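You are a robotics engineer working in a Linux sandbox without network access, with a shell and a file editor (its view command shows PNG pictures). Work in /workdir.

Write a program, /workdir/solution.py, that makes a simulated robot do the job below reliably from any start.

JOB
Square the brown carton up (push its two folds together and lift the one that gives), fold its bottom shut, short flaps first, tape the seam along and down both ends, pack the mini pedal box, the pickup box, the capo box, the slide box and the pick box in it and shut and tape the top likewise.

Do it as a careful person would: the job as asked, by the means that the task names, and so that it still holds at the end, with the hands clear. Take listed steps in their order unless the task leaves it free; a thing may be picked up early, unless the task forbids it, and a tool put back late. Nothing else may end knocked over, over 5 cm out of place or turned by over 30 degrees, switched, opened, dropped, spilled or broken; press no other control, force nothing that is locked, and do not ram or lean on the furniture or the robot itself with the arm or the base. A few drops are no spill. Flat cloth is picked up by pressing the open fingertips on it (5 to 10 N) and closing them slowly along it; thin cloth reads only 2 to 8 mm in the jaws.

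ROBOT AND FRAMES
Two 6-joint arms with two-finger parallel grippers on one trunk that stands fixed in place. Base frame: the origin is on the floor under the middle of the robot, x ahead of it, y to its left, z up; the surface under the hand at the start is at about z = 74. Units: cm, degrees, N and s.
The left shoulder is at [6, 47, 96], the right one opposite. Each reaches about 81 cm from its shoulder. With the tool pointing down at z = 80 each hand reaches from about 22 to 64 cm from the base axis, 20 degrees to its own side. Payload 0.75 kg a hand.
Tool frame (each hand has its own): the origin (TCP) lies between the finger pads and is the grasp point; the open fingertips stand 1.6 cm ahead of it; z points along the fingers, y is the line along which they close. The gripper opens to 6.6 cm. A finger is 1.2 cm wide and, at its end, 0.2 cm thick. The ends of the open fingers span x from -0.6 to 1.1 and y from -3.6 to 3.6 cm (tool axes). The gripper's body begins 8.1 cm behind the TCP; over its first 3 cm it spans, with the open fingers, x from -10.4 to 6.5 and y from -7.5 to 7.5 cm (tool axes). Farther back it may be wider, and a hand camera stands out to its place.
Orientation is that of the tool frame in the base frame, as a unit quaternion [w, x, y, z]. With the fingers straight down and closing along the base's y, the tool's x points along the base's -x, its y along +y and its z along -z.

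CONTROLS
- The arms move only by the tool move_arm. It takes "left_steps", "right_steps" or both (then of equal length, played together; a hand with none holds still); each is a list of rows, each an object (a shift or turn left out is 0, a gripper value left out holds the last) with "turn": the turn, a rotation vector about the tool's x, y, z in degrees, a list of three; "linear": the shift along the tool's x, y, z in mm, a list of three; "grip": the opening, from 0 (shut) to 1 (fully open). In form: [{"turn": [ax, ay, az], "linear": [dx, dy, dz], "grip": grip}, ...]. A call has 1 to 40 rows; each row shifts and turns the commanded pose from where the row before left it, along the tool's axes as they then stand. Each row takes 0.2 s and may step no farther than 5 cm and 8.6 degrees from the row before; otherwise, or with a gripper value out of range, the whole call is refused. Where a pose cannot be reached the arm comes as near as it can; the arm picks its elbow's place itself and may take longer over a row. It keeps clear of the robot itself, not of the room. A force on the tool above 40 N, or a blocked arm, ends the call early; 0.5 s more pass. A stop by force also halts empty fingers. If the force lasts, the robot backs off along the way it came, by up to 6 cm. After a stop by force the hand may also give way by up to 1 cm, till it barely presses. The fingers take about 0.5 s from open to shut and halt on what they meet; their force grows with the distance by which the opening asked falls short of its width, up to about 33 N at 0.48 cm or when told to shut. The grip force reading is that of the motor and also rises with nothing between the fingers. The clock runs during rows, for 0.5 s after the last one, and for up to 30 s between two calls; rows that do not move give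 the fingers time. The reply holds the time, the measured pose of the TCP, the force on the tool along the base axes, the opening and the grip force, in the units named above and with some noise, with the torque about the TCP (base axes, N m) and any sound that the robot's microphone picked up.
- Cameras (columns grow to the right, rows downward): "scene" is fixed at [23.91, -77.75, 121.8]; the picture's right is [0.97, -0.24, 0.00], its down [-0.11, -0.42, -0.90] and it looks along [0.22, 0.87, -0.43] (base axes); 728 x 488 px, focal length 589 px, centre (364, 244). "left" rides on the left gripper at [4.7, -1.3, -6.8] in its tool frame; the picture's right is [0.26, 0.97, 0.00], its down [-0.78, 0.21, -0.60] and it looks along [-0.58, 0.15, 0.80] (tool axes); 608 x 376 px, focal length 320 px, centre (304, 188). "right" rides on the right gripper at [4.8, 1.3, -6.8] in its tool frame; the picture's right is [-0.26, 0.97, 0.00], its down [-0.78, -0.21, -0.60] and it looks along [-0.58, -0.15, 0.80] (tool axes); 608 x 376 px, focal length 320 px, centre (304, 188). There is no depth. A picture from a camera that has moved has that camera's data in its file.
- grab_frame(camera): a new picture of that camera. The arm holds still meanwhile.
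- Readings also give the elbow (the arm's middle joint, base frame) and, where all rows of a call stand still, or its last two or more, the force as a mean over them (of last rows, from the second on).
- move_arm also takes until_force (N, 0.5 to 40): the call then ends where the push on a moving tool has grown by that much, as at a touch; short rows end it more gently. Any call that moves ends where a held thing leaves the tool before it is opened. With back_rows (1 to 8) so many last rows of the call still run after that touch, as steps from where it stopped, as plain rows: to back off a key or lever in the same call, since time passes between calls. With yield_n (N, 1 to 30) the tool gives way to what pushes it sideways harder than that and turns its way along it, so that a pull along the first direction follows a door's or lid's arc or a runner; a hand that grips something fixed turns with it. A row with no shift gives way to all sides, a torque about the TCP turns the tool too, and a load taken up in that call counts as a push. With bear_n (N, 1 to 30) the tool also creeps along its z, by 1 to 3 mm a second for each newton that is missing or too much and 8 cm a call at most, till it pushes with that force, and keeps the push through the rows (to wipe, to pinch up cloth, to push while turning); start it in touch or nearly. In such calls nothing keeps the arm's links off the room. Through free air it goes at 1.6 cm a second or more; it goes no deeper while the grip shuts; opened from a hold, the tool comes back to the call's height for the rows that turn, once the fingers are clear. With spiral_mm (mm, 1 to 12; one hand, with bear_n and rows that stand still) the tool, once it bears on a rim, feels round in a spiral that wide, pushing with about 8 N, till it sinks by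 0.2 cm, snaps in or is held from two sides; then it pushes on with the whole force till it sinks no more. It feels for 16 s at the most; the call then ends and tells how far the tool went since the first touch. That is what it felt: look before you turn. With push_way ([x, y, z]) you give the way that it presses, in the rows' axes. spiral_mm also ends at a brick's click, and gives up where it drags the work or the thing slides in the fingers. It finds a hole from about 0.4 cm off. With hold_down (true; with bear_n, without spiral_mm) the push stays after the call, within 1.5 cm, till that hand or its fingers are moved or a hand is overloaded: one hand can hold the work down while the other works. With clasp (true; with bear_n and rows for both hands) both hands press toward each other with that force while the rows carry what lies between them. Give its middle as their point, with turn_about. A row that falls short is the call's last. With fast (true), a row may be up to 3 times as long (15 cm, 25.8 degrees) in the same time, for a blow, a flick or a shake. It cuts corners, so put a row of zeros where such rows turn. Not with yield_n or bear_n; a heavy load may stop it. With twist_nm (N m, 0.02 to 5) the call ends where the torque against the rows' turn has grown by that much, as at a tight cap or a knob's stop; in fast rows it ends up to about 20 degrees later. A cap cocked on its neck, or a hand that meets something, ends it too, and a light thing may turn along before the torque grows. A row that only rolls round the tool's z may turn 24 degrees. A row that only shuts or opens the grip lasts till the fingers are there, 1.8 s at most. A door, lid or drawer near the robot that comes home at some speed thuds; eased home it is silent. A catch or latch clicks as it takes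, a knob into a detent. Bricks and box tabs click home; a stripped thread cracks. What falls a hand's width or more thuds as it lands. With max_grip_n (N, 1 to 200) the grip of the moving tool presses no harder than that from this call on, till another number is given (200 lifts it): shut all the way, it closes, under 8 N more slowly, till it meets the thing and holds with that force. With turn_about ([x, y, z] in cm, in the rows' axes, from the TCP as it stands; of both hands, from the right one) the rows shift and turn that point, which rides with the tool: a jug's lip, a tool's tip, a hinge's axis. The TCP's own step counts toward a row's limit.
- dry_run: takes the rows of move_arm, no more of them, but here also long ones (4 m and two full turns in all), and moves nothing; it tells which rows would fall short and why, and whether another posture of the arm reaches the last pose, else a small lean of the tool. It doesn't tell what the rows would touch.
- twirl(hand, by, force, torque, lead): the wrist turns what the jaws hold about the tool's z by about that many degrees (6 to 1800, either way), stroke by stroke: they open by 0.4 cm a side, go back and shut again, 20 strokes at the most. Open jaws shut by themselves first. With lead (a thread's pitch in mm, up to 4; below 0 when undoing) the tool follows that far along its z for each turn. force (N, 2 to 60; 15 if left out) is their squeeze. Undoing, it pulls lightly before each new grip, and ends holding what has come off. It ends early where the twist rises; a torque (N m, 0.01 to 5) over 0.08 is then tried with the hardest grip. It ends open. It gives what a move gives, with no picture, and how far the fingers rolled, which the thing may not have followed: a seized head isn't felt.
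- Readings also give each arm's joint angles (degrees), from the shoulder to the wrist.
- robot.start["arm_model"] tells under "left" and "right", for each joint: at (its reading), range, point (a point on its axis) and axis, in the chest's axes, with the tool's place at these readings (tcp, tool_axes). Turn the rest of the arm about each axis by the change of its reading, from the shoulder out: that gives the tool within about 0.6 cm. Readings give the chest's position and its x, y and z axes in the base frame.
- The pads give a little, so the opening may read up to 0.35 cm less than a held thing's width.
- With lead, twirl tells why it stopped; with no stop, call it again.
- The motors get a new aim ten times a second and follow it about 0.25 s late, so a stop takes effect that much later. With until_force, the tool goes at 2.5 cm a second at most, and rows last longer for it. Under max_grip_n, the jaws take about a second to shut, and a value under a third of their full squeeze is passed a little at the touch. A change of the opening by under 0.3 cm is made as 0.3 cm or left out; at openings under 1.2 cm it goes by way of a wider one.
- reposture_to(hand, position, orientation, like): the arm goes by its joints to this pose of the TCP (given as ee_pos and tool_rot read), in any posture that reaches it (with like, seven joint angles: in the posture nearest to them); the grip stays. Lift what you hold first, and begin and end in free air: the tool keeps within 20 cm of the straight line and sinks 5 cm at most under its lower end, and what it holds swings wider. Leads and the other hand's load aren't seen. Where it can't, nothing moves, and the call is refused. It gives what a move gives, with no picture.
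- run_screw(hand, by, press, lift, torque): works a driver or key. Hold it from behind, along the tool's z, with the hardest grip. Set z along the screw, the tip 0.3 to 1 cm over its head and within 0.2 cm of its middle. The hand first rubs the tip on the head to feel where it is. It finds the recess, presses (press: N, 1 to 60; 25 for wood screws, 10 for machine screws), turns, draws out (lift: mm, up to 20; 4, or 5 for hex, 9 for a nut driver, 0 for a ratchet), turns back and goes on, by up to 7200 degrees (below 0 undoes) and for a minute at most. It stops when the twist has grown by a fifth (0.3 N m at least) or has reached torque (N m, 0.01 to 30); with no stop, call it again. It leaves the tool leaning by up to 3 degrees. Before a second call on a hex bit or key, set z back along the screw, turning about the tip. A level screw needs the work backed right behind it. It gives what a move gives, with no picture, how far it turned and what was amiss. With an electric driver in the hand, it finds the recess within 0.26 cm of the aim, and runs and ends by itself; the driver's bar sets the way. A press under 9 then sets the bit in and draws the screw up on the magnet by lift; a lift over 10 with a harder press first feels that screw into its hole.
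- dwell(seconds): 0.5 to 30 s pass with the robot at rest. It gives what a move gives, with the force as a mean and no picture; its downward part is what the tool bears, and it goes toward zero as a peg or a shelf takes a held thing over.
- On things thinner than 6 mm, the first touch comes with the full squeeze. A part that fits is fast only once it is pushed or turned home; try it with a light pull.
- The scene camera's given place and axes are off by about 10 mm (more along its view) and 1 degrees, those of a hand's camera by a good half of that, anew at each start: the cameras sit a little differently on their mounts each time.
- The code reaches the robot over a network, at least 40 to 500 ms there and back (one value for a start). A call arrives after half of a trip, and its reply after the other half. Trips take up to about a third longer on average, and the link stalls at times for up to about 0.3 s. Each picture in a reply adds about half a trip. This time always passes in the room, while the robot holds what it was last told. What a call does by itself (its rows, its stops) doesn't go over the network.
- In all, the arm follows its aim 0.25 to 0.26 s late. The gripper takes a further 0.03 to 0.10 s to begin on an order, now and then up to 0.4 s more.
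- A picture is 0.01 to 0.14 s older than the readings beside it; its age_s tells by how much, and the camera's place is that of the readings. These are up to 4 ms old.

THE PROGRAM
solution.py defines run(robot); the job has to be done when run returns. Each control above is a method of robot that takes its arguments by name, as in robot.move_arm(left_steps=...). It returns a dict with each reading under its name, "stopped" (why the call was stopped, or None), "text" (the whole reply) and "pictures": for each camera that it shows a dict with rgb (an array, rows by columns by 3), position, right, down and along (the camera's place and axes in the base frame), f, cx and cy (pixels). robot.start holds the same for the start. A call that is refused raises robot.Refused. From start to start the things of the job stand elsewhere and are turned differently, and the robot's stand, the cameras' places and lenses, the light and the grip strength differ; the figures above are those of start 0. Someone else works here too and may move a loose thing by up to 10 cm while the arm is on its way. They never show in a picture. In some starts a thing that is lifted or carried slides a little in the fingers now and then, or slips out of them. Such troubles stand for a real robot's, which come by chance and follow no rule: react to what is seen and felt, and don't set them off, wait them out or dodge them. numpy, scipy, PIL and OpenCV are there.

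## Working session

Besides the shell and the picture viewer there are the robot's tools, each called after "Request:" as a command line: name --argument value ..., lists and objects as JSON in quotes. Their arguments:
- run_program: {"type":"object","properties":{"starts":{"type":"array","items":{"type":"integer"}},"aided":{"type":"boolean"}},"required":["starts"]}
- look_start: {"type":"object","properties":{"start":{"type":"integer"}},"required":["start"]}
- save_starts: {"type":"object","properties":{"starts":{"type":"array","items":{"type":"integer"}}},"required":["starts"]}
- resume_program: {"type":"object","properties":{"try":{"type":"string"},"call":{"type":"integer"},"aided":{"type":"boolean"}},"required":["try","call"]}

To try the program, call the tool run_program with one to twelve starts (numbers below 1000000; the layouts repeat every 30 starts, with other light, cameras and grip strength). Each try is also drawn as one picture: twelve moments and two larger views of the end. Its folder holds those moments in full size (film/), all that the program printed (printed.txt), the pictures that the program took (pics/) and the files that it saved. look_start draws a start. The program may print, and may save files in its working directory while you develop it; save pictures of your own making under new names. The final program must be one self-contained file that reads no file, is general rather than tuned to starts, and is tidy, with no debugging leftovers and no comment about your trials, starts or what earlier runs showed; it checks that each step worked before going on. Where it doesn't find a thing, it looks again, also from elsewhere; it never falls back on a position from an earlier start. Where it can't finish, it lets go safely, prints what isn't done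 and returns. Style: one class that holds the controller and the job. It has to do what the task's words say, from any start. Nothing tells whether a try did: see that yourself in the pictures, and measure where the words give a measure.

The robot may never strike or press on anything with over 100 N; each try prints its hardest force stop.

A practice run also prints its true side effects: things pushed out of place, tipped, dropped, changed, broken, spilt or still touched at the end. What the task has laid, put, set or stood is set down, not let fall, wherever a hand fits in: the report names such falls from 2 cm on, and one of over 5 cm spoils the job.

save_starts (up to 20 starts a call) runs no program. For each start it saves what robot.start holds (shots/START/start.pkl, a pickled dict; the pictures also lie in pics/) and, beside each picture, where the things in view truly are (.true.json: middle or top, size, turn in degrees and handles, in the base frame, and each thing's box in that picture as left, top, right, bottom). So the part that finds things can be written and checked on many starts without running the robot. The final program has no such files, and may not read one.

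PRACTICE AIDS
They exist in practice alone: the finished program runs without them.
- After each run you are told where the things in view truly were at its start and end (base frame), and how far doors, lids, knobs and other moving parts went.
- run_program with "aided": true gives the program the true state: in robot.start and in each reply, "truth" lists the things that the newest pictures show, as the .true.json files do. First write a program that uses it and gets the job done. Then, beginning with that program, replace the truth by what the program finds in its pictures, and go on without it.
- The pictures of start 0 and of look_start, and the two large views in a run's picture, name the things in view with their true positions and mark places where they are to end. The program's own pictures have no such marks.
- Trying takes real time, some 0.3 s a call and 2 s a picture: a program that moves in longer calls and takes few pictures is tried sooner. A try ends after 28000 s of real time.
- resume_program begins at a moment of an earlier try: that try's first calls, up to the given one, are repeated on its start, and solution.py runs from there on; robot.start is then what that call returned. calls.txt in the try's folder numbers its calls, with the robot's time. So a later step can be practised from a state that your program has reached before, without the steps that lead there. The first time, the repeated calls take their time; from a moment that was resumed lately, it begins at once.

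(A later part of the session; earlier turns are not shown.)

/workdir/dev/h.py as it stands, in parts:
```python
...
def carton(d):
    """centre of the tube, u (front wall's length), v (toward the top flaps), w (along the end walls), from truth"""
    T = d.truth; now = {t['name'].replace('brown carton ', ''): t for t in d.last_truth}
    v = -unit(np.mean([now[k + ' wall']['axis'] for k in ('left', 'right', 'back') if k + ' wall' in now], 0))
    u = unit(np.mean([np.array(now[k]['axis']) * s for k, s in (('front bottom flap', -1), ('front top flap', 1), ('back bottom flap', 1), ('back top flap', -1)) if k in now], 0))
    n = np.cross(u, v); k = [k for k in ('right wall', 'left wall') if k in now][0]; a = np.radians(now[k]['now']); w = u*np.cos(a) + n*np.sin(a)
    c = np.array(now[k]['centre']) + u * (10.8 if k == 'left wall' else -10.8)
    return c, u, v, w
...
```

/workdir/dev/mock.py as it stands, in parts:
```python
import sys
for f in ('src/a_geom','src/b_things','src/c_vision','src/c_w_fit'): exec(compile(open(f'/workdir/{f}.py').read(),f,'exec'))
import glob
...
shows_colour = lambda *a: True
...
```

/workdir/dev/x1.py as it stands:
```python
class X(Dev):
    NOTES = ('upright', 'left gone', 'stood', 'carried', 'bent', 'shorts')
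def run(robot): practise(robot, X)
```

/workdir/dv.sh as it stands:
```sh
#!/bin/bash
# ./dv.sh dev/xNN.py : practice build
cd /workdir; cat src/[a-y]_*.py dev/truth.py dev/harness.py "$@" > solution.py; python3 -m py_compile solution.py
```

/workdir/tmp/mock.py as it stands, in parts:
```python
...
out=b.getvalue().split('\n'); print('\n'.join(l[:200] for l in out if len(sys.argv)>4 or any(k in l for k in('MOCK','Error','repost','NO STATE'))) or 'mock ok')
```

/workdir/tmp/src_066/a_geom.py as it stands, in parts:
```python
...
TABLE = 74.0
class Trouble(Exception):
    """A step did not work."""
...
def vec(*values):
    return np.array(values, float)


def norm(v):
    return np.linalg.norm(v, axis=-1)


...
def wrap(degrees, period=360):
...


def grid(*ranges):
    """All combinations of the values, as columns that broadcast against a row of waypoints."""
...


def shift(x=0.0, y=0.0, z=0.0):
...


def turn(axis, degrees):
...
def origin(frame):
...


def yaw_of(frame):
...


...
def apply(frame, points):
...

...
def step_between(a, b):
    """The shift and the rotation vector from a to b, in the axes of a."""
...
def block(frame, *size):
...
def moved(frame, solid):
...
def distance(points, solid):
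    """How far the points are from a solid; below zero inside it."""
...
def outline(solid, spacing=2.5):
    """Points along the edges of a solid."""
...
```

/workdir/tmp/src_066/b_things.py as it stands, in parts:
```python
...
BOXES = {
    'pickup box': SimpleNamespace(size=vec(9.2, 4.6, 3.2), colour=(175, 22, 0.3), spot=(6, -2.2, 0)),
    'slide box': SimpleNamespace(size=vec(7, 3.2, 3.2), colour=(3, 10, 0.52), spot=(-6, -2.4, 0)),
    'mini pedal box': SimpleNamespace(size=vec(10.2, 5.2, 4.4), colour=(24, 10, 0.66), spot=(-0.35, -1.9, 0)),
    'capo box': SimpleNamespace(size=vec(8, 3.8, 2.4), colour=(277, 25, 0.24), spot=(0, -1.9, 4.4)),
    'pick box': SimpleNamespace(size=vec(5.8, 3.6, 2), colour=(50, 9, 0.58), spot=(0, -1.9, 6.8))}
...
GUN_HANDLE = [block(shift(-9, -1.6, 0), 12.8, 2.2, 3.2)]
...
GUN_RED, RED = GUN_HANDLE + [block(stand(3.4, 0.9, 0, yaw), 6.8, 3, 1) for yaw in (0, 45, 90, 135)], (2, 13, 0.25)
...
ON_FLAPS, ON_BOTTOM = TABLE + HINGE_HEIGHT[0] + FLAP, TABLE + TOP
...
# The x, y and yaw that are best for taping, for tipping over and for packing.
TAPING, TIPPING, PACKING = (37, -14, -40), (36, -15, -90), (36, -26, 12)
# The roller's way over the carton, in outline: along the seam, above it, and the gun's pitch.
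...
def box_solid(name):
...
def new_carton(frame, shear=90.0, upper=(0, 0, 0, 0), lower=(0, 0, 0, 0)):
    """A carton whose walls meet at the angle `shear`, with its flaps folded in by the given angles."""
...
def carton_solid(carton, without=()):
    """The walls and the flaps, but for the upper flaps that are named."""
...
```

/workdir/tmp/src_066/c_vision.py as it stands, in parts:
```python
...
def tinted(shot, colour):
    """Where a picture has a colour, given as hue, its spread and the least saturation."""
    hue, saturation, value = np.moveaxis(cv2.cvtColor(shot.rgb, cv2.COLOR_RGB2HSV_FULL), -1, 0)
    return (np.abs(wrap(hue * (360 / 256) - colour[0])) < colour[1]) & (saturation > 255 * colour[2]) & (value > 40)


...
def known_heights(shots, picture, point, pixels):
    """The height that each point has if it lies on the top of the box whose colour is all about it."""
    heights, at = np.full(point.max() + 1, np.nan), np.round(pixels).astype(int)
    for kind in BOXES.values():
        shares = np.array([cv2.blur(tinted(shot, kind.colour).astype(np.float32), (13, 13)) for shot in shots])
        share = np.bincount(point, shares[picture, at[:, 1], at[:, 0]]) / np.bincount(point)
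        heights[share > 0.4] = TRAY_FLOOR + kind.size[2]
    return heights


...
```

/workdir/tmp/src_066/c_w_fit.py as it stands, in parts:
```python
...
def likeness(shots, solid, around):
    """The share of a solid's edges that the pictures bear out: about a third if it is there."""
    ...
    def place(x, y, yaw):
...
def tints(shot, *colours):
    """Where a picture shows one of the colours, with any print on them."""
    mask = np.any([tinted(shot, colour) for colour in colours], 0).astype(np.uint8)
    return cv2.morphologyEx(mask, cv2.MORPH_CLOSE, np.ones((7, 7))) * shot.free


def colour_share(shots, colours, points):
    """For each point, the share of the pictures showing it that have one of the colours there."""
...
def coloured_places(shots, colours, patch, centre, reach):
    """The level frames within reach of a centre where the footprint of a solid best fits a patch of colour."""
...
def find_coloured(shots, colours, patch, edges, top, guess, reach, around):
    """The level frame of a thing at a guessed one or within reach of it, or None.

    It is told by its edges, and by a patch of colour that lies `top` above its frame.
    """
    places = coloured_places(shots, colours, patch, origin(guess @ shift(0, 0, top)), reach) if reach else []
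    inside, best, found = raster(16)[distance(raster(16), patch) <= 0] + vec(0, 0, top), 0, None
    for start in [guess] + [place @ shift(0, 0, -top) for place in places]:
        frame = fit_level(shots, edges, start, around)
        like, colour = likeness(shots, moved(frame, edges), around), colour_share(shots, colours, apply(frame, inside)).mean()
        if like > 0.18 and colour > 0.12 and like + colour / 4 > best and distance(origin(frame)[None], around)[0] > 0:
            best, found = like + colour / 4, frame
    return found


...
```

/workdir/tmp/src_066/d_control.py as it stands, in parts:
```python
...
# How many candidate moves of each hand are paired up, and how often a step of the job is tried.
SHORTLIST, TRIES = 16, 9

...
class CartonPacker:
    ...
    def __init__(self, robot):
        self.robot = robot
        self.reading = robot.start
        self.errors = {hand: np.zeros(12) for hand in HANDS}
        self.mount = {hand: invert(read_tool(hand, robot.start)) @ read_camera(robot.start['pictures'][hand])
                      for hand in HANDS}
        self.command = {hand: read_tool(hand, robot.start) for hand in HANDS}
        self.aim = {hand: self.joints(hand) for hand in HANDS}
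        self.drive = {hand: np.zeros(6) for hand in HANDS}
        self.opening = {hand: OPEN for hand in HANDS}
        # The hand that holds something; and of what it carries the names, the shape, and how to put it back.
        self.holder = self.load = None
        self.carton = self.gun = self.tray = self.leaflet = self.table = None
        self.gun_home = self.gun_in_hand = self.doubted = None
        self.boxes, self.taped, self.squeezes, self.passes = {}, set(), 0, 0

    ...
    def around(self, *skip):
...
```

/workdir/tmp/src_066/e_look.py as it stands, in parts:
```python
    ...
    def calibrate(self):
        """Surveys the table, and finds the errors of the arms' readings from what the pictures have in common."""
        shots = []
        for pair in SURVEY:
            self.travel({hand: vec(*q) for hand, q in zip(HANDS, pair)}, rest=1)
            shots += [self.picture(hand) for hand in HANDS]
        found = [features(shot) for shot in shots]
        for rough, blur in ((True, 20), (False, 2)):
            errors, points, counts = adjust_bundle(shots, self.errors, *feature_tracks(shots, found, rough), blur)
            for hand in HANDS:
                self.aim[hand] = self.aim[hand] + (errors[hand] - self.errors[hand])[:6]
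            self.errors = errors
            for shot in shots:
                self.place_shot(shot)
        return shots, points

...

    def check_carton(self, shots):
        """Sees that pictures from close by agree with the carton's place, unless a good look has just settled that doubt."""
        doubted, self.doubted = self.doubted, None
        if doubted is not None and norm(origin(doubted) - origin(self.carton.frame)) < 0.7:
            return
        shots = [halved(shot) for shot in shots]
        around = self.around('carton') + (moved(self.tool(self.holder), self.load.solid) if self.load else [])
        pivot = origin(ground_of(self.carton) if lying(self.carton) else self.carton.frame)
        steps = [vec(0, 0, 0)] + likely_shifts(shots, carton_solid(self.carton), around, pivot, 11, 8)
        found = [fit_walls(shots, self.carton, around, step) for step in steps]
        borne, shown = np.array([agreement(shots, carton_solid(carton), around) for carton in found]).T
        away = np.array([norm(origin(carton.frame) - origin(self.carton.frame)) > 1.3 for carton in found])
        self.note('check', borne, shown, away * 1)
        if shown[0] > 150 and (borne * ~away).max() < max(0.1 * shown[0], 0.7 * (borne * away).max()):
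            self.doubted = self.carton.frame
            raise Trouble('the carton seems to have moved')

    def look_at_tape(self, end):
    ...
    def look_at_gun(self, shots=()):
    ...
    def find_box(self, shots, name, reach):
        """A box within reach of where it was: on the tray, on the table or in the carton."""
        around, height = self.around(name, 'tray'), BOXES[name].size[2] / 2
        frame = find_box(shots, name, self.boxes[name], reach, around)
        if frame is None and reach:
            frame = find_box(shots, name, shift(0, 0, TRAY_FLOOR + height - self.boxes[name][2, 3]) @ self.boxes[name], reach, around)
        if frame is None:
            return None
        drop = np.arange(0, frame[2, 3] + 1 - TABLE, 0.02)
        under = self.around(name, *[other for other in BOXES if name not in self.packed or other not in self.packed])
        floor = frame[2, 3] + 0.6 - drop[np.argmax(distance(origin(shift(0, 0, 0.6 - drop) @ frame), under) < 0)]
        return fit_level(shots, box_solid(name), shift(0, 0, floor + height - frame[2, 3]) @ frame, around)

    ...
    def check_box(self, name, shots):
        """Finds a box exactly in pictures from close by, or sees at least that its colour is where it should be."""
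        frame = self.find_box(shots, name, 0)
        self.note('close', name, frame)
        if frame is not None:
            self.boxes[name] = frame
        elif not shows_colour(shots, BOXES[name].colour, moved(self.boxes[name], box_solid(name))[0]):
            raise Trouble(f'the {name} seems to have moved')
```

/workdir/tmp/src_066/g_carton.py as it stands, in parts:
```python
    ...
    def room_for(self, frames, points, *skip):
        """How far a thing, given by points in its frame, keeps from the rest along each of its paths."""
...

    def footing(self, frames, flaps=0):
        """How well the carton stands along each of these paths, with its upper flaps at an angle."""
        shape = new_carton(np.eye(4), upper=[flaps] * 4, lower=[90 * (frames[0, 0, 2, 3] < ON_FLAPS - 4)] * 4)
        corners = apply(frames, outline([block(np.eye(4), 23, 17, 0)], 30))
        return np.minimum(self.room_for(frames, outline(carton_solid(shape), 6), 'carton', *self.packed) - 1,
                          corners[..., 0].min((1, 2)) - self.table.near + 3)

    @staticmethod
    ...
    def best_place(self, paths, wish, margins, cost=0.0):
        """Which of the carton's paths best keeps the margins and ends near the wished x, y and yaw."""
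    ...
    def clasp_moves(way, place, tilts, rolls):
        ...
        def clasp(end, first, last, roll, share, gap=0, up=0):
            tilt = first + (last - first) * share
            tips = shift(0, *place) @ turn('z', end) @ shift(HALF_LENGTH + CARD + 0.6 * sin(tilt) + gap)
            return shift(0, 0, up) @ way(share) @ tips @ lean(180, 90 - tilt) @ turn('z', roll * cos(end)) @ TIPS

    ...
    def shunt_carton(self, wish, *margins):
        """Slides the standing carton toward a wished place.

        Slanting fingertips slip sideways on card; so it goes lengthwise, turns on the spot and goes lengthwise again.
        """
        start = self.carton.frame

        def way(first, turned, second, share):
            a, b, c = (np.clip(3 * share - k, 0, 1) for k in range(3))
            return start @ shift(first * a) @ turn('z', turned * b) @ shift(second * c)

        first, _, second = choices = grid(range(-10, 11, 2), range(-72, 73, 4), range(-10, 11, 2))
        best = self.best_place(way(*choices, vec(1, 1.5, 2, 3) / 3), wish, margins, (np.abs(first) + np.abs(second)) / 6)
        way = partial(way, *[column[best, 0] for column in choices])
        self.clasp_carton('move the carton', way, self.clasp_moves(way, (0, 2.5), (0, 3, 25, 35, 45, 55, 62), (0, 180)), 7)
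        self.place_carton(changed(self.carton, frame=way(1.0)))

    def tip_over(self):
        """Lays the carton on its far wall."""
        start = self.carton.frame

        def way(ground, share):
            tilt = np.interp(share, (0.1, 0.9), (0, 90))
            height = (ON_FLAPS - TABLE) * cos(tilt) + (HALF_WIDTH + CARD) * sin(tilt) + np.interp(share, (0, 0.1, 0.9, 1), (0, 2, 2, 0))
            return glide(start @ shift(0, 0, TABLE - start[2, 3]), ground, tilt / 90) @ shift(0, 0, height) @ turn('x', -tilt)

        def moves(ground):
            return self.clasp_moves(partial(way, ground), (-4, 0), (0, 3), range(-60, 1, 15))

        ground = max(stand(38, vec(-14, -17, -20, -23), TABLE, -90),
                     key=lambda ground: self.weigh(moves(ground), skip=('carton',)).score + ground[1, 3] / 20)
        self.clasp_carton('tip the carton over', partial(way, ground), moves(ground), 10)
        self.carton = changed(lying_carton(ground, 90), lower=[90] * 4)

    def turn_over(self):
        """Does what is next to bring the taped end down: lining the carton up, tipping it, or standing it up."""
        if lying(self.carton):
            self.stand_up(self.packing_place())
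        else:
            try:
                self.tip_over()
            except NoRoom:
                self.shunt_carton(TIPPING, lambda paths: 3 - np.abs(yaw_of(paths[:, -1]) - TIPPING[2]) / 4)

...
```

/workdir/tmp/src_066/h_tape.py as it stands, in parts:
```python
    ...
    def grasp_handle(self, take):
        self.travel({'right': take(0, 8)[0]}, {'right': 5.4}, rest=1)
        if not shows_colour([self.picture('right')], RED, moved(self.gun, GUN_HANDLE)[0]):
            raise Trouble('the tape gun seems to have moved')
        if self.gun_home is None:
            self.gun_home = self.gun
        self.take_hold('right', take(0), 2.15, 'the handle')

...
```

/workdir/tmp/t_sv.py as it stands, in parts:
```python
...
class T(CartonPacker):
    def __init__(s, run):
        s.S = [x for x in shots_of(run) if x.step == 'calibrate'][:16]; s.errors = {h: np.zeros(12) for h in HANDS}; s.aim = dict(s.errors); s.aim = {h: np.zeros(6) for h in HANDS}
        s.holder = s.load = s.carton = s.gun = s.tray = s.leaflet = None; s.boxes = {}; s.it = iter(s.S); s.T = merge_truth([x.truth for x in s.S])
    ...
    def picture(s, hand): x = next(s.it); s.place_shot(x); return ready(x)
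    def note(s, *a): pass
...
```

```bash
cd /workdir && python3 - <<'E'
import re
def sub(f, a, b, n=1):
    s=open(f).read(); assert s.count(a)>=1, (f,a); assert n!=1 or s.count(a)==1,(f,a,s.count(a)); open(f,'w').write(s.replace(a,b))
open('tmp/sub.py','w').write('''def sub(f, a, b, n=1):
    f='/workdir/src/'+f+'.py' if '/' not in f else f
    s=open(f).read(); assert s.count(a)>=1, (f,a); assert n!=1 or s.count(a)==1,(f,a,s.count(a)); open(f,'w').write(s.replace(a,b))
''')
exec(open('tmp/sub.py').read())
sub('c_vision','''    """Where a picture has a colour, given as hue, its spread and the least saturation."""
    hue, saturation, value = np.moveaxis(cv2.cvtColor(shot.rgb, cv2.COLOR_RGB2HSV_FULL), -1, 0)
    return (np.abs(wrap(hue * (360 / 256) - colour[0])) < colour[1]) & (saturation > 255 * colour[2]) & (value > 40)
''','''    """How fully each pixel has a colour, given as hue, its spread and its saturation, which glare washes out."""
    hue, saturation, value = np.moveaxis(cv2.cvtColor(shot.rgb, cv2.COLOR_RGB2HSV_FULL), -1, 0)
    alike = (np.abs(wrap(hue * (360 / 256) - colour[0])) < colour[1]) & (value > 40)
    return (alike * np.interp(saturation / 255, (0.1, colour[2]), (0, 1))).astype(np.float32)
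''')
sub('c_vision','tinted(shot, kind.colour).astype(np.float32)','np.floor(tinted(shot, kind.colour))')
sub('c_w_fit','''    """Where a picture shows one of the colours, with any print on them."""
    mask = np.any([tinted(shot, colour) for colour in colours], 0).astype(np.uint8)
''','''    """How fully a picture shows one of the colours, with any print on them."""
    mask = np.max([tinted(shot, colour) for colour in colours], 0)
''')
sub('e_look','''    def check_carton(self, shots):
        """Sees that pictures from close by agree with the carton's place, unless a good look has just settled that doubt."""
        doubted, self.doubted = self.doubted, None
        if doubted is not None and norm(origin(doubted) - origin(self.carton.frame)) < 0.7:
            return
''','''    def confirm(self, what, frame, agrees):
        """Stops if a glance does not agree with a thing's place, unless a good look has just settled that very doubt."""
        doubted = self.doubted.pop(what, None)
        if not agrees and (doubted is None or norm(origin(doubted) - origin(frame)) > 0.7):
            self.doubted[what] = frame
            raise Trouble(f'{what} seems to have moved')

    def check_carton(self, shots):
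        """Sees that pictures from close by agree with the carton's place."""
''')
sub('e_look','''        if shown[0] > 150 and (borne * ~away).max() < max(0.1 * shown[0], 0.7 * (borne * away).max()):
            self.doubted = self.carton.frame
            raise Trouble('the carton seems to have moved')
''','''        self.confirm('the carton', self.carton.frame,
                     shown[0] < 150 or (borne * ~away).max() > max(0.1 * shown[0], 0.7 * (borne * away).max()))
''')
sub('d_control','''        self.gun_home = self.gun_in_hand = self.doubted = None
        self.boxes, self.taped, self.squeezes, self.passes = {}, set(), 0, 0''','''        self.gun_home = self.gun_in_hand = None
        self.boxes, self.doubted, self.taped, self.squeezes, self.passes = {}, {}, set(), 0, 0''')
sub('h_tape','''        if not shows_colour([self.picture('right')], RED, moved(self.gun, GUN_HANDLE)[0]):
            raise Trouble('the tape gun seems to have moved')
''','''        self.confirm('the tape gun', self.gun, shows_colour([self.picture('right')], RED, moved(self.gun, GUN_HANDLE)[0]))
''')
sub('e_look','''        around, height = self.around(name, 'tray'), BOXES[name].size[2] / 2
        frame = find_box(shots, name, self.boxes[name], reach, around)
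        if frame is None and reach:
''','''        around, height = self.around(name, 'tray'), BOXES[name].size[2] / 2
        around.append(block(shift(self.table.near - 10, 0, TABLE), 21, 300, 6))
        frame = find_box(shots, name, self.boxes[name], reach, around)
        if frame is None:
''')
sub('e_look','''        """Finds a box exactly in pictures from close by, or sees at least that its colour is where it should be."""
        frame = self.find_box(shots, name, 0)
        self.note('close', name, frame)
        if frame is not None:
            self.boxes[name] = frame
        elif not shows_colour(shots, BOXES[name].colour, moved(self.boxes[name], box_solid(name))[0]):
            raise Trouble(f'the {name} seems to have moved')
''','''        """Finds a box exactly, in pictures from close by."""
        frame = self.find_box(shots, name, 10)
        self.note('close', name, frame)
        there = frame is not None and norm(step_between(self.boxes[name], frame) / (1, 1, 1, 6, 6, 6)) < 2.5
        self.confirm(f'the {name}', self.boxes[name], there)
        if there:
            self.boxes[name] = frame
''')
sub('c_w_fit','''    places = coloured_places(shots, colours, patch, origin(guess @ shift(0, 0, top)), reach) if reach else []
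''','''    places = coloured_places(shots, colours, patch, origin(guess @ shift(0, 0, top)), reach)
''')
sub('g_carton','''    def footing(self, frames, flaps=0):
        """How well the carton stands along each of these paths, with its upper flaps at an angle."""
        shape = new_carton(np.eye(4), upper=[flaps] * 4, lower=[90 * (frames[0, 0, 2, 3] < ON_FLAPS - 4)] * 4)
        corners = apply(frames, outline([block(np.eye(4), 23, 17, 0)], 30))
        return np.minimum(self.room_for(frames, outline(carton_solid(shape), 6), 'carton', *self.packed) - 1,
                          corners[..., 0].min((1, 2)) - self.table.near + 3)
''','''    def footing(self, frames):
        """How freely and how fully the carton stands on the table along each of these paths."""
        foot = np.unique(outline([block(shift(0, 0, TABLE + 0.6 - frames[0, 0, 2, 3]), 22.8, 16.8, 0)], 1.2), axis=0)
        return np.minimum(self.room_for(frames, foot, 'carton', *self.packed) - 1,
                          apply(frames, foot)[..., 0].min((1, 2)) - self.table.near + 3)
''')
sub('g_carton','''            tilt = first + (last - first) * share
''','''            tilt = first + (last - first) * np.minimum(1.4 * share, 1)
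''')
sub('g_carton','''        Slanting fingertips slip sideways on card; so it goes lengthwise, turns on the spot and goes lengthwise again.
        """
        start = self.carton.frame

        def way(first, turned, second, share):
            a, b, c = (np.clip(3 * share - k, 0, 1) for k in range(3))
            return start @ shift(first * a) @ turn('z', turned * b) @ shift(second * c)

        first, _, second = choices = grid(range(-10, 11, 2), range(-72, 73, 4), range(-10, 11, 2))
        best = self.best_place(way(*choices, vec(1, 1.5, 2, 3) / 3), wish, margins, (np.abs(first) + np.abs(second)) / 6)
''','''        Slanting fingertips slip sideways on card; so it goes mostly lengthwise, and turns only a little at a time.
        """
        start = self.carton.frame

        def way(first, turned, second, aside, share):
            a, b, c = (np.clip(3 * share - k, 0, 1) for k in range(3))
            return start @ shift(first * a) @ turn('z', turned * b) @ shift(second * c, aside * c)

        first, _, second, aside = choices = grid(range(-10, 11, 2), range(-28, 29, 2), range(-10, 11, 2), (-2.5, 0, 2.5))
        cost = (np.abs(first) + np.abs(second)) / 6 + np.abs(aside) / 1.5
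        best = self.best_place(way(*choices, vec(1, 1.5, 2, 3) / 3), wish, margins, cost)
''')
sub('b_things','(36, -15, -90), (36, -26, 12)','(37, -16, -84), (36, -26, 12)')
sub('d_control','SHORTLIST, TRIES = 16, 9','SHORTLIST, TRIES = 16, 12')
sub('g_carton','lambda paths: 3 - np.abs(yaw_of(paths[:, -1]) - TIPPING[2]) / 4','lambda paths: 1.5 - np.abs(yaw_of(paths[:, -1]) - TIPPING[2]) / 8')
E
sed -i "s/x.step == 'calibrate'/x.step in ('calibrate','survey')/" tmp/t_sv.py
(OMP_NUM_THREADS=1 python3 tmp/t_sv.py 066_start48 066_start44 066_start42 066_start33 065_start38 065_start52 065_start56 > tmp/o1.txt 2>&1 &) ; OMP_NUM_THREADS=1 python3 dev/mock.py -v u=turn f=stand 18 12 0 | cut -c1-900; cat tmp/o1.txt
```

```text
18 ok 402s cpu12 stand:1.7[[0,3,0,-10,14,0]] (34.0,-18.5,87.1,-55) short:1.0[[3,-9,13,18,90],[1,0,13,18,-90]] long:1.0[[2,-7.5,40,44,0],[0,-7.5,0,32,180]] tape:2.0[[0,0]] tape:2.0[[44,-30,103,0,30]] tape:1.5[[-3,0,0,45,0],[0]] tape:0.4[[-7,6.5,-60,45,0],[0]] {r:carton@4b168=0.6 r:slack@4[97,57,30,-65,113,26]=0.6 apart@3=0.4} tape:2.0[[8,0]] turn:-20.1[[180,3,3,-60],[0,3,0,0]] {l:platform@1b34=-3.7 l:slack@5[-71,30,114,175,52,-143]=-0.1} turn:2.0[[180,55,35,0],[0,35,3,0]] (39.5,-24.7,87.1,-83) turn:1.1[[180,0,0,0],[0,3,0,0]] (38.0,-14.0,82.4,-90) turn:1.8[[0,10,0,-10,14,0]] (36.0,-26.0,79.2,12)
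12 ok turnx4 416s cpu12 stand:1.7[[-1,3,0,-10,14,0]] (37.0,-14.0,87.1,-35) short:1.0[[3,0,13,18,-90],[1,0,3,0,-90]] long:1.0[[2,0,40,44,0],[0,0,0,32,180]] tape:2.0[[24,0]] tape:2.0[[44,-30,103,0,10]] tape:1.5[[-3,0,0,45,0],[0]] tape:0.6[[0,6.5,-75,55,0],[0]] {r:carton@4b168=0.6} tape:2.0[[24,0]] turn:-19.8[[180,0,0,-15],[0,3,0,-30]] {l:platform@1b50=-3.2 l:slack@7[-68,30,115,173,56,154]=0.2 r:slack@0[9,66,42,69,132,-147]=-1.9 r:leaflet@1b54=0.6} turn:1.9[[180,25,55,0],[0,62,3,0]] (37.9,-15.8,87.1,-63) turn:-20.7[[180,0,0,-30],[0,0,0,0]] {l:platform@1b54=-1.1 l:slack@3[-67,36,114,178,60,-156]=-0.7} turn:2.1[[180,62,35,0],[0,0,0,180]] (39.7,-19.3,87.1,-83) turn:2.3[[180,0,0,0],[0,0,0,0]] (38.0,-14.0,82.4,-90) turn:1.8[[0,3,0,-10,14,0]] (36.0,-26.0,79.2,12)
0 ok turnx4 411s cpu12 stand:1.7[[-1,3,0,-10,14,0]] (38.0,-14.0,87.1,-40) short:1.0[[3,0,13,18,-90],[1,0,3,0,-90]] long:1.0[[2,-4,40,44,0],[0,-4,20,32,180]] tape:1.6[[8,-10]] tape:2.0[[44,-30,103,0,10]] tape:1.5[[-3,0,0,45,0],[0]] tape:0.6[[-4,6.5,-75,55,0],[0]] {r:carton@4b168=0.6 apart@2=0.9} tape:2.0[[8,0]] turn:-20.2[[180,3,3,-60],[0,3,0,-15]] {l:platform@1b34=-3.0 l:slack@7[-63,27,119,-175,54,-168]=-0.2 r:slack@0[7,62,51,67,127,-136]=-1.1} turn:2.0[[180,25,62,0],[0,45,0,0]] (37.2,-14.6,87.1,-68) turn:-0.8[[180,0,0,0],[0,0,0,0]] {l:slack@1[-65,41,116,-177,67,179]=-0.8 l:platform@1b54=-0.1} turn:1.0[[180,3,3,180],[0,0,0,180]] (37.4,-16.6,87.1,-84) turn:2.0[[180,0,0,0],[0,0,0,0]] (38.0,-14.0,82.4,-90) turn:1.8[[0,3,0,-10,14,0]] (36.0,-26.0,79.2,12)
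```

```bash
cd /workdir && cat > fin.sh <<'E'
#!/bin/bash
# ./fin.sh : final build (notes stripped)
cd /workdir; cat src/[a-z]_*.py | grep -v '^ *self\.note(' > solution.py; python3 -m py_compile solution.py && grep -n "note" solution.py; python3 -m pyflakes solution.py 2>/dev/null; wc -l solution.py
E
chmod +x fin.sh; sleep 150; cat tmp/o1.txt
```

```text
(no output)
```

```bash
cd /workdir && sleep 60; cat tmp/o1.txt; ps aux | grep t_sv | head -3
```

```text
agent    12181  0.0  0.0   4320  2644 ?        S    23:06   0:00 grep t_sv
```

```bash
cd /workdir && python3 - <<'E'
exec(open('tmp/sub.py').read())
sub('e_look','''        shots = []
        for _ in range(3):
            along, up''','''        shots = []
        self.look_at_gun()
        for _ in range(3):
            along, up''')
E
sleep 45; cat tmp/o1.txt
```

```text
(no output)
```

```bash
cd /workdir && while pgrep -f t_sv.py >/dev/null; do sleep 5; done; cat tmp/o1.txt | cut -c1-330
```

```text
066_start48 62s namespace(near=np.float64(15.0), right=np.float64(-100.0)) leaflet (54.7,-34.2,74.0,-0) (54.0,-34.8,74.0,-2) tray (41.3,7.9,74.0,-56) (40.9,7.1,74.0,124)
   (30.2,-37.7,74.7,-107) up0.00 sh2 U[0, 0, 0, 0] L[0, 0, 0, 0] (29.4,-38.3,74.6,-107) up-0.00 sh2 U[0, 0, 0, 0] L[0, 0, 0, 0] (38.7,-66.9,76.9,0) (37.5,-67.2,76.9,0)
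   (33.6,10.6,76.0,-56)(33.3,10.1,76.0,124) (44.7,10.7,76.0,-58)(44.4,10.1,76.0,122) (41.5,-1.0,76.6,-56)(41.1,-1.5,76.6,124) (50.8,1.8,75.6,-57)(50.4,1.1,75.6,122) (39.2,18.7,75.4,-55)(38.9,18.3,75.4,125)
066_start44 51s namespace(near=np.float64(24.3), right=np.float64(-84.6)) leaflet (62.7,-20.7,74.0,1) (63.4,-21.0,74.0,0) tray (55.6,22.9,74.0,46) (56.5,22.6,74.0,-134)
   (44.3,-26.9,74.5,-90) up0.00 sh1 U[0, 0, 0, 0] L[0, 0, 0, 0] (45.0,-27.0,74.6,-90) up0.00 sh2 U[0, 0, 0, 0] L[0, 0, 0, 0] (46.1,-52.6,76.9,1) (46.5,-53.0,76.9,0)
   (54.2,14.6,76.0,45)(55.1,14.5,76.0,-134) (52.0,25.5,76.0,44)(52.8,25.4,76.0,-136) (63.8,24.7,76.6,45)(64.8,24.6,76.6,-134) (59.4,33.4,75.6,45)(60.3,33.1,75.6,-136) (45.0,18.4,75.4,47)(46.0,18.4,75.4,-133)
   extra look [46. 20. 74.]
   extra look [46. 20. 74.]
   extra look [46. 20. 74.]
   extra look [ 38. -18.  74.]
   extra look [ 38. -18.  74.]
   extra look [42. 12. 74.]
   extra look [42. 12. 74.]
   extra look [ 42. -50.  74.]
   extra look [ 42. -50.  74.]
066_start42 48s namespace(near=np.float64(19.9), right=np.float64(-95.05)) leaflet (57.6,-31.1,74.0,-0) (58.4,-31.0,74.0,0) tray False (47.2,13.2,74.0,-114)
   (41.9,-31.4,74.8,-92) up0.00 sh3 U[0, 0, 0, 0] L[0, 0, 0, 0] (42.3,-31.2,74.6,-91) up-0.00 sh2 U[0, 0, 0, 0] L[0, 0, 0, 0] (41.3,-63.2,76.9,-0) (41.5,-63.0,76.9,0)
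   (48.6,4.9,75.6,65)(48.6,5.1,76.0,-114) (42.7,14.4,75.6,64)(42.8,14.6,76.0,-116) (54.4,17.7,76.2,65)(54.3,17.9,76.6,-114) (47.1,24.2,75.2,63)(47.2,24.4,75.6,-116) (38.7,5.5,75.0,67)(38.7,5.6,75.4,-113)
066_start33 52s namespace(near=np.float64(24.7), right=np.float64(-80.75)) leaflet (61.8,-15.1,74.0,5) (62.0,-13.9,74.0,6) tray (50.4,24.7,74.0,0) (49.8,25.5,74.0,-179)
   (45.3,-22.4,74.6,-96) up0.00 sh2 U[0, 0, 0, 0] L[0, 0, 0, 0] (45.7,-21.5,74.6,-95) up0.00 sh2 U[0, 0, 0, 0] L[0, 0, 0, 0] (45.0,-47.7,76.9,-9) (45.8,-46.7,76.9,-8)
   (43.5,19.8,76.0,-0)(43.1,20.8,76.0,-179) (49.7,29.0,76.0,-2)(49.1,30.1,76.0,179) (57.5,19.8,76.6,-1)(57.1,21.0,76.6,-179) (60.5,28.9,75.6,-3)(59.9,30.3,75.6,179) (40.0,29.1,75.4,0)(39.3,29.9,75.4,-178)
065_start38 53s namespace(near=np.float64(21.8), right=np.float64(-70.025)) leaflet (53.5,-6.5,74.0,-0) (53.4,-6.0,74.0,0) tray (30.9,27.3,74.0,-14) (38.6,32.1,74.0,76)
   (35.1,-12.4,74.6,-90) up0.00 sh2 U[0, 0, 0, 0] L[0, 0, 0, 0] (35.0,-12.0,74.6,-90) up0.00 sh2 U[0, 0, 0, 0] L[0, 0, 0, 0] (36.6,-38.2,76.9,0) (36.5,-38.0,76.9,0)
   (36.3,39.4,75.6,75)(35.8,39.8,76.0,76) (43.6,31.2,76.0,74)(43.2,31.6,76.0,74) (32.7,25.8,76.6,75)(32.4,26.2,76.6,76) (40.9,20.7,75.6,74)(40.6,21.1,75.6,74) (46.2,40.7,75.0,76)(45.6,41.1,75.4,77)
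065_start52 52s namespace(near=np.float64(19.7), right=np.float64(-94.775)) leaflet (56.5,-32.6,74.0,-0) (57.0,-32.2,74.0,-1) tray (53.1,12.5,74.0,55) (53.4,12.6,74.0,-124)
   (36.3,-27.7,74.6,-106) up0.00 sh2 U[0, 0, 0, 0] L[0, 0, 0, 0] (36.7,-27.4,74.6,-106) up0.00 sh2 U[0, 0, 0, 0] L[0, 0, 0, 0] (40.1,-62.6,76.9,2) (40.4,-62.4,76.9,2)
   (52.9,4.1,76.0,55)(53.3,4.4,76.0,-124) (48.9,14.4,76.0,54)(49.2,14.7,76.0,-126) (60.8,15.6,76.6,56)(61.2,16.0,76.6,-124) (55.0,23.3,75.6,53)(55.3,23.6,75.6,-126) (43.4,6.4,75.4,56)(43.7,6.7,75.4,-123)
065_start56 50s namespace(near=np.float64(19.9), right=np.float64(-74.7)) leaflet (57.3,-12.1,74.0,-0) (57.2,-12.1,74.0,-1) tray (53.9,26.5,74.0,161) (54.0,26.2,74.0,-19)
   (38.5,-17.8,74.6,-71) up0.00 sh2 U[0, 0, 0, 0] L[0, 0, 0, 0] (38.5,-17.9,74.6,-71) up-0.00 sh2 U[0, 0, 0, 0] L[0, 0, 0, 0] (42.6,-42.8,76.9,4) (42.3,-42.8,76.9,3)
   (61.7,28.5,76.0,-19)(62.0,28.4,76.0,-19) (52.9,21.9,76.0,-21)(53.1,21.7,76.0,-21) (48.5,33.1,76.6,-19)(48.7,33.0,76.6,-19) (42.7,25.4,75.6,-21)(42.9,25.2,75.6,-21) (62.1,18.5,75.4,-19)(62.3,18.5,75.4,-18)
```

```bash
cd /workdir && python3 - <<'E'
exec(open('tmp/sub.py').read())
sub('c_vision','''    """How fully each pixel has a colour, given as hue, its spread and its saturation, which glare washes out."""
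    hue, saturation, value = np.moveaxis(cv2.cvtColor(shot.rgb, cv2.COLOR_RGB2HSV_FULL), -1, 0)
    alike = (np.abs(wrap(hue * (360 / 256) - colour[0])) < colour[1]) & (value > 40)
    return (alike * np.interp(saturation / 255, (0.1, colour[2]), (0, 1))).astype(np.float32)
''','''    """Where a picture has a colour, given as hue, its spread and the least saturation."""
    hue, saturation, value = np.moveaxis(cv2.cvtColor(shot.rgb, cv2.COLOR_RGB2HSV_FULL), -1, 0)
    return (np.abs(wrap(hue * (360 / 256) - colour[0])) < colour[1]) & (saturation > 255 * colour[2]) & (value > 40)
''')
sub('c_vision','np.floor(tinted(shot, kind.colour))','tinted(shot, kind.colour).astype(np.float32)')
sub('c_w_fit','''    """How fully a picture shows one of the colours, with any print on them."""
    mask = np.max([tinted(shot, colour) for colour in colours], 0)
''','''    """Where a picture shows one of the colours, with any print on them."""
    mask = np.any([tinted(shot, colour) for colour in colours], 0).astype(np.uint8)
''')
sub('c_w_fit','''    It is told by its edges, and by a patch of colour that lies `top` above its frame.
''','''    It is told by its edges, and by a patch of colour that lies `top` above its frame; glare may turn that pale.
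''')
sub('c_w_fit','''        like, colour = likeness(shots, moved(frame, edges), around), colour_share(shots, colours, apply(frame, inside)).mean()
        if like > 0.18 and colour > 0.12 and like + colour / 4 > best and distance(origin(frame)[None], around)[0] > 0:
            best, found = like + colour / 4, frame
''','''        like = likeness(shots, moved(frame, edges), around)
        full, pale = (colour_share(shots, tones, apply(frame, inside)).mean()
                      for tones in (colours, [(hue, spread, 0.15) for hue, spread, _ in colours]))
        score = like + (full + pale) / 10
        if like > 0.18 and pale > 0.15 and score > max(best, 0.27) and distance(origin(frame)[None], around)[0] > 0:
            best, found = score, frame
''')
E
(OMP_NUM_THREADS=1 python3 tmp/t_sv.py 066_start42 065_start38 > tmp/o1.txt 2>&1 &) ; OMP_NUM_THREADS=1 python3 dev/mock.py | cut -c1-200;  cat tmp/o1.txt | cut -c1-330
```

```text
0 ok turnx4 965s cpu14
1 ok turnx4 959s cpu14
2 ok turnx4 935s cpu18
3 ok turnx4 937s cpu19
4 ok turnx4 957s cpu19
5 ok turnx4 951s cpu20
6 ok turnx4 928s cpu19
7 ok turnx4 946s cpu19
8 ok turnx4 948s cpu20
9 ok turnx4 957s cpu19
10 ok turnx4 932s cpu19
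11 ok turnx4 944s cpu16
12 ok turnx4 936s cpu17
13 ok turnx4 965s cpu17
14 ok turnx4 934s cpu16
15 ok turnx4 958s cpu17
16 ok turnx4 971s cpu19
17 ok turnx4 951s cpu18
18 ok 881s cpu18
19 ok turnx4 951s cpu16
20 ok turnx4 972s cpu14
21 ok turnx4 970s cpu14
22 ok turnx4 929s cpu14
23 ok 906s cpu13
24 ok turnx4 933s cpu14 pick:0.2
25 ok turnx4 955s cpu14
26 ok turnx4 957s cpu13
27 ok turnx4 956s cpu15
28 ok turnx4 913s cpu15
29 ok turnx4 954s cpu15
066_start42 53s namespace(near=np.float64(19.9), right=np.float64(-95.05)) leaflet (57.6,-31.1,74.0,-0) (58.4,-31.0,74.0,0) tray (47.1,13.2,74.0,66) (47.2,13.2,74.0,-114)
   (41.9,-31.4,74.8,-92) up0.00 sh3 U[0, 0, 0, 0] L[0, 0, 0, 0] (42.3,-31.2,74.6,-91) up-0.00 sh2 U[0, 0, 0, 0] L[0, 0, 0, 0] (41.3,-63.2,76.9,-0) (41.5,-63.0,76.9,0)
   (48.4,4.9,76.0,66)(48.6,5.1,76.0,-114) (42.6,14.3,76.0,64)(42.8,14.6,76.0,-116) (54.2,17.6,76.6,65)(54.3,17.9,76.6,-114) (47.0,24.1,75.6,64)(47.2,24.4,75.6,-116) (38.6,5.4,75.4,67)(38.7,5.6,75.4,-113)
065_start38 60s namespace(near=np.float64(21.8), right=np.float64(-70.025)) leaflet (53.5,-6.5,74.0,-0) (53.4,-6.0,74.0,0) tray (38.8,32.0,74.0,-104) (38.6,32.1,74.0,76)
   (35.1,-12.4,74.6,-90) up0.00 sh2 U[0, 0, 0, 0] L[0, 0, 0, 0] (35.0,-12.0,74.6,-90) up0.00 sh2 U[0, 0, 0, 0] L[0, 0, 0, 0] (36.6,-38.2,76.9,0) (36.5,-38.0,76.9,0)
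   (36.2,39.4,76.0,75)(35.8,39.8,76.0,76) (43.6,31.2,76.0,74)(43.2,31.6,76.0,74) (32.7,25.9,76.6,76)(32.4,26.2,76.6,76) (40.9,20.7,75.6,74)(40.6,21.1,75.6,74) (46.1,40.6,75.4,77)(45.6,41.1,75.4,77)
```

```bash
cd /workdir && ./dv.sh dev/x1.py && df -h . | tail -1 && du -sh runs
```

```text
/dev/vda        252G  4.2G   77G   6% /
2.6G	runs
```

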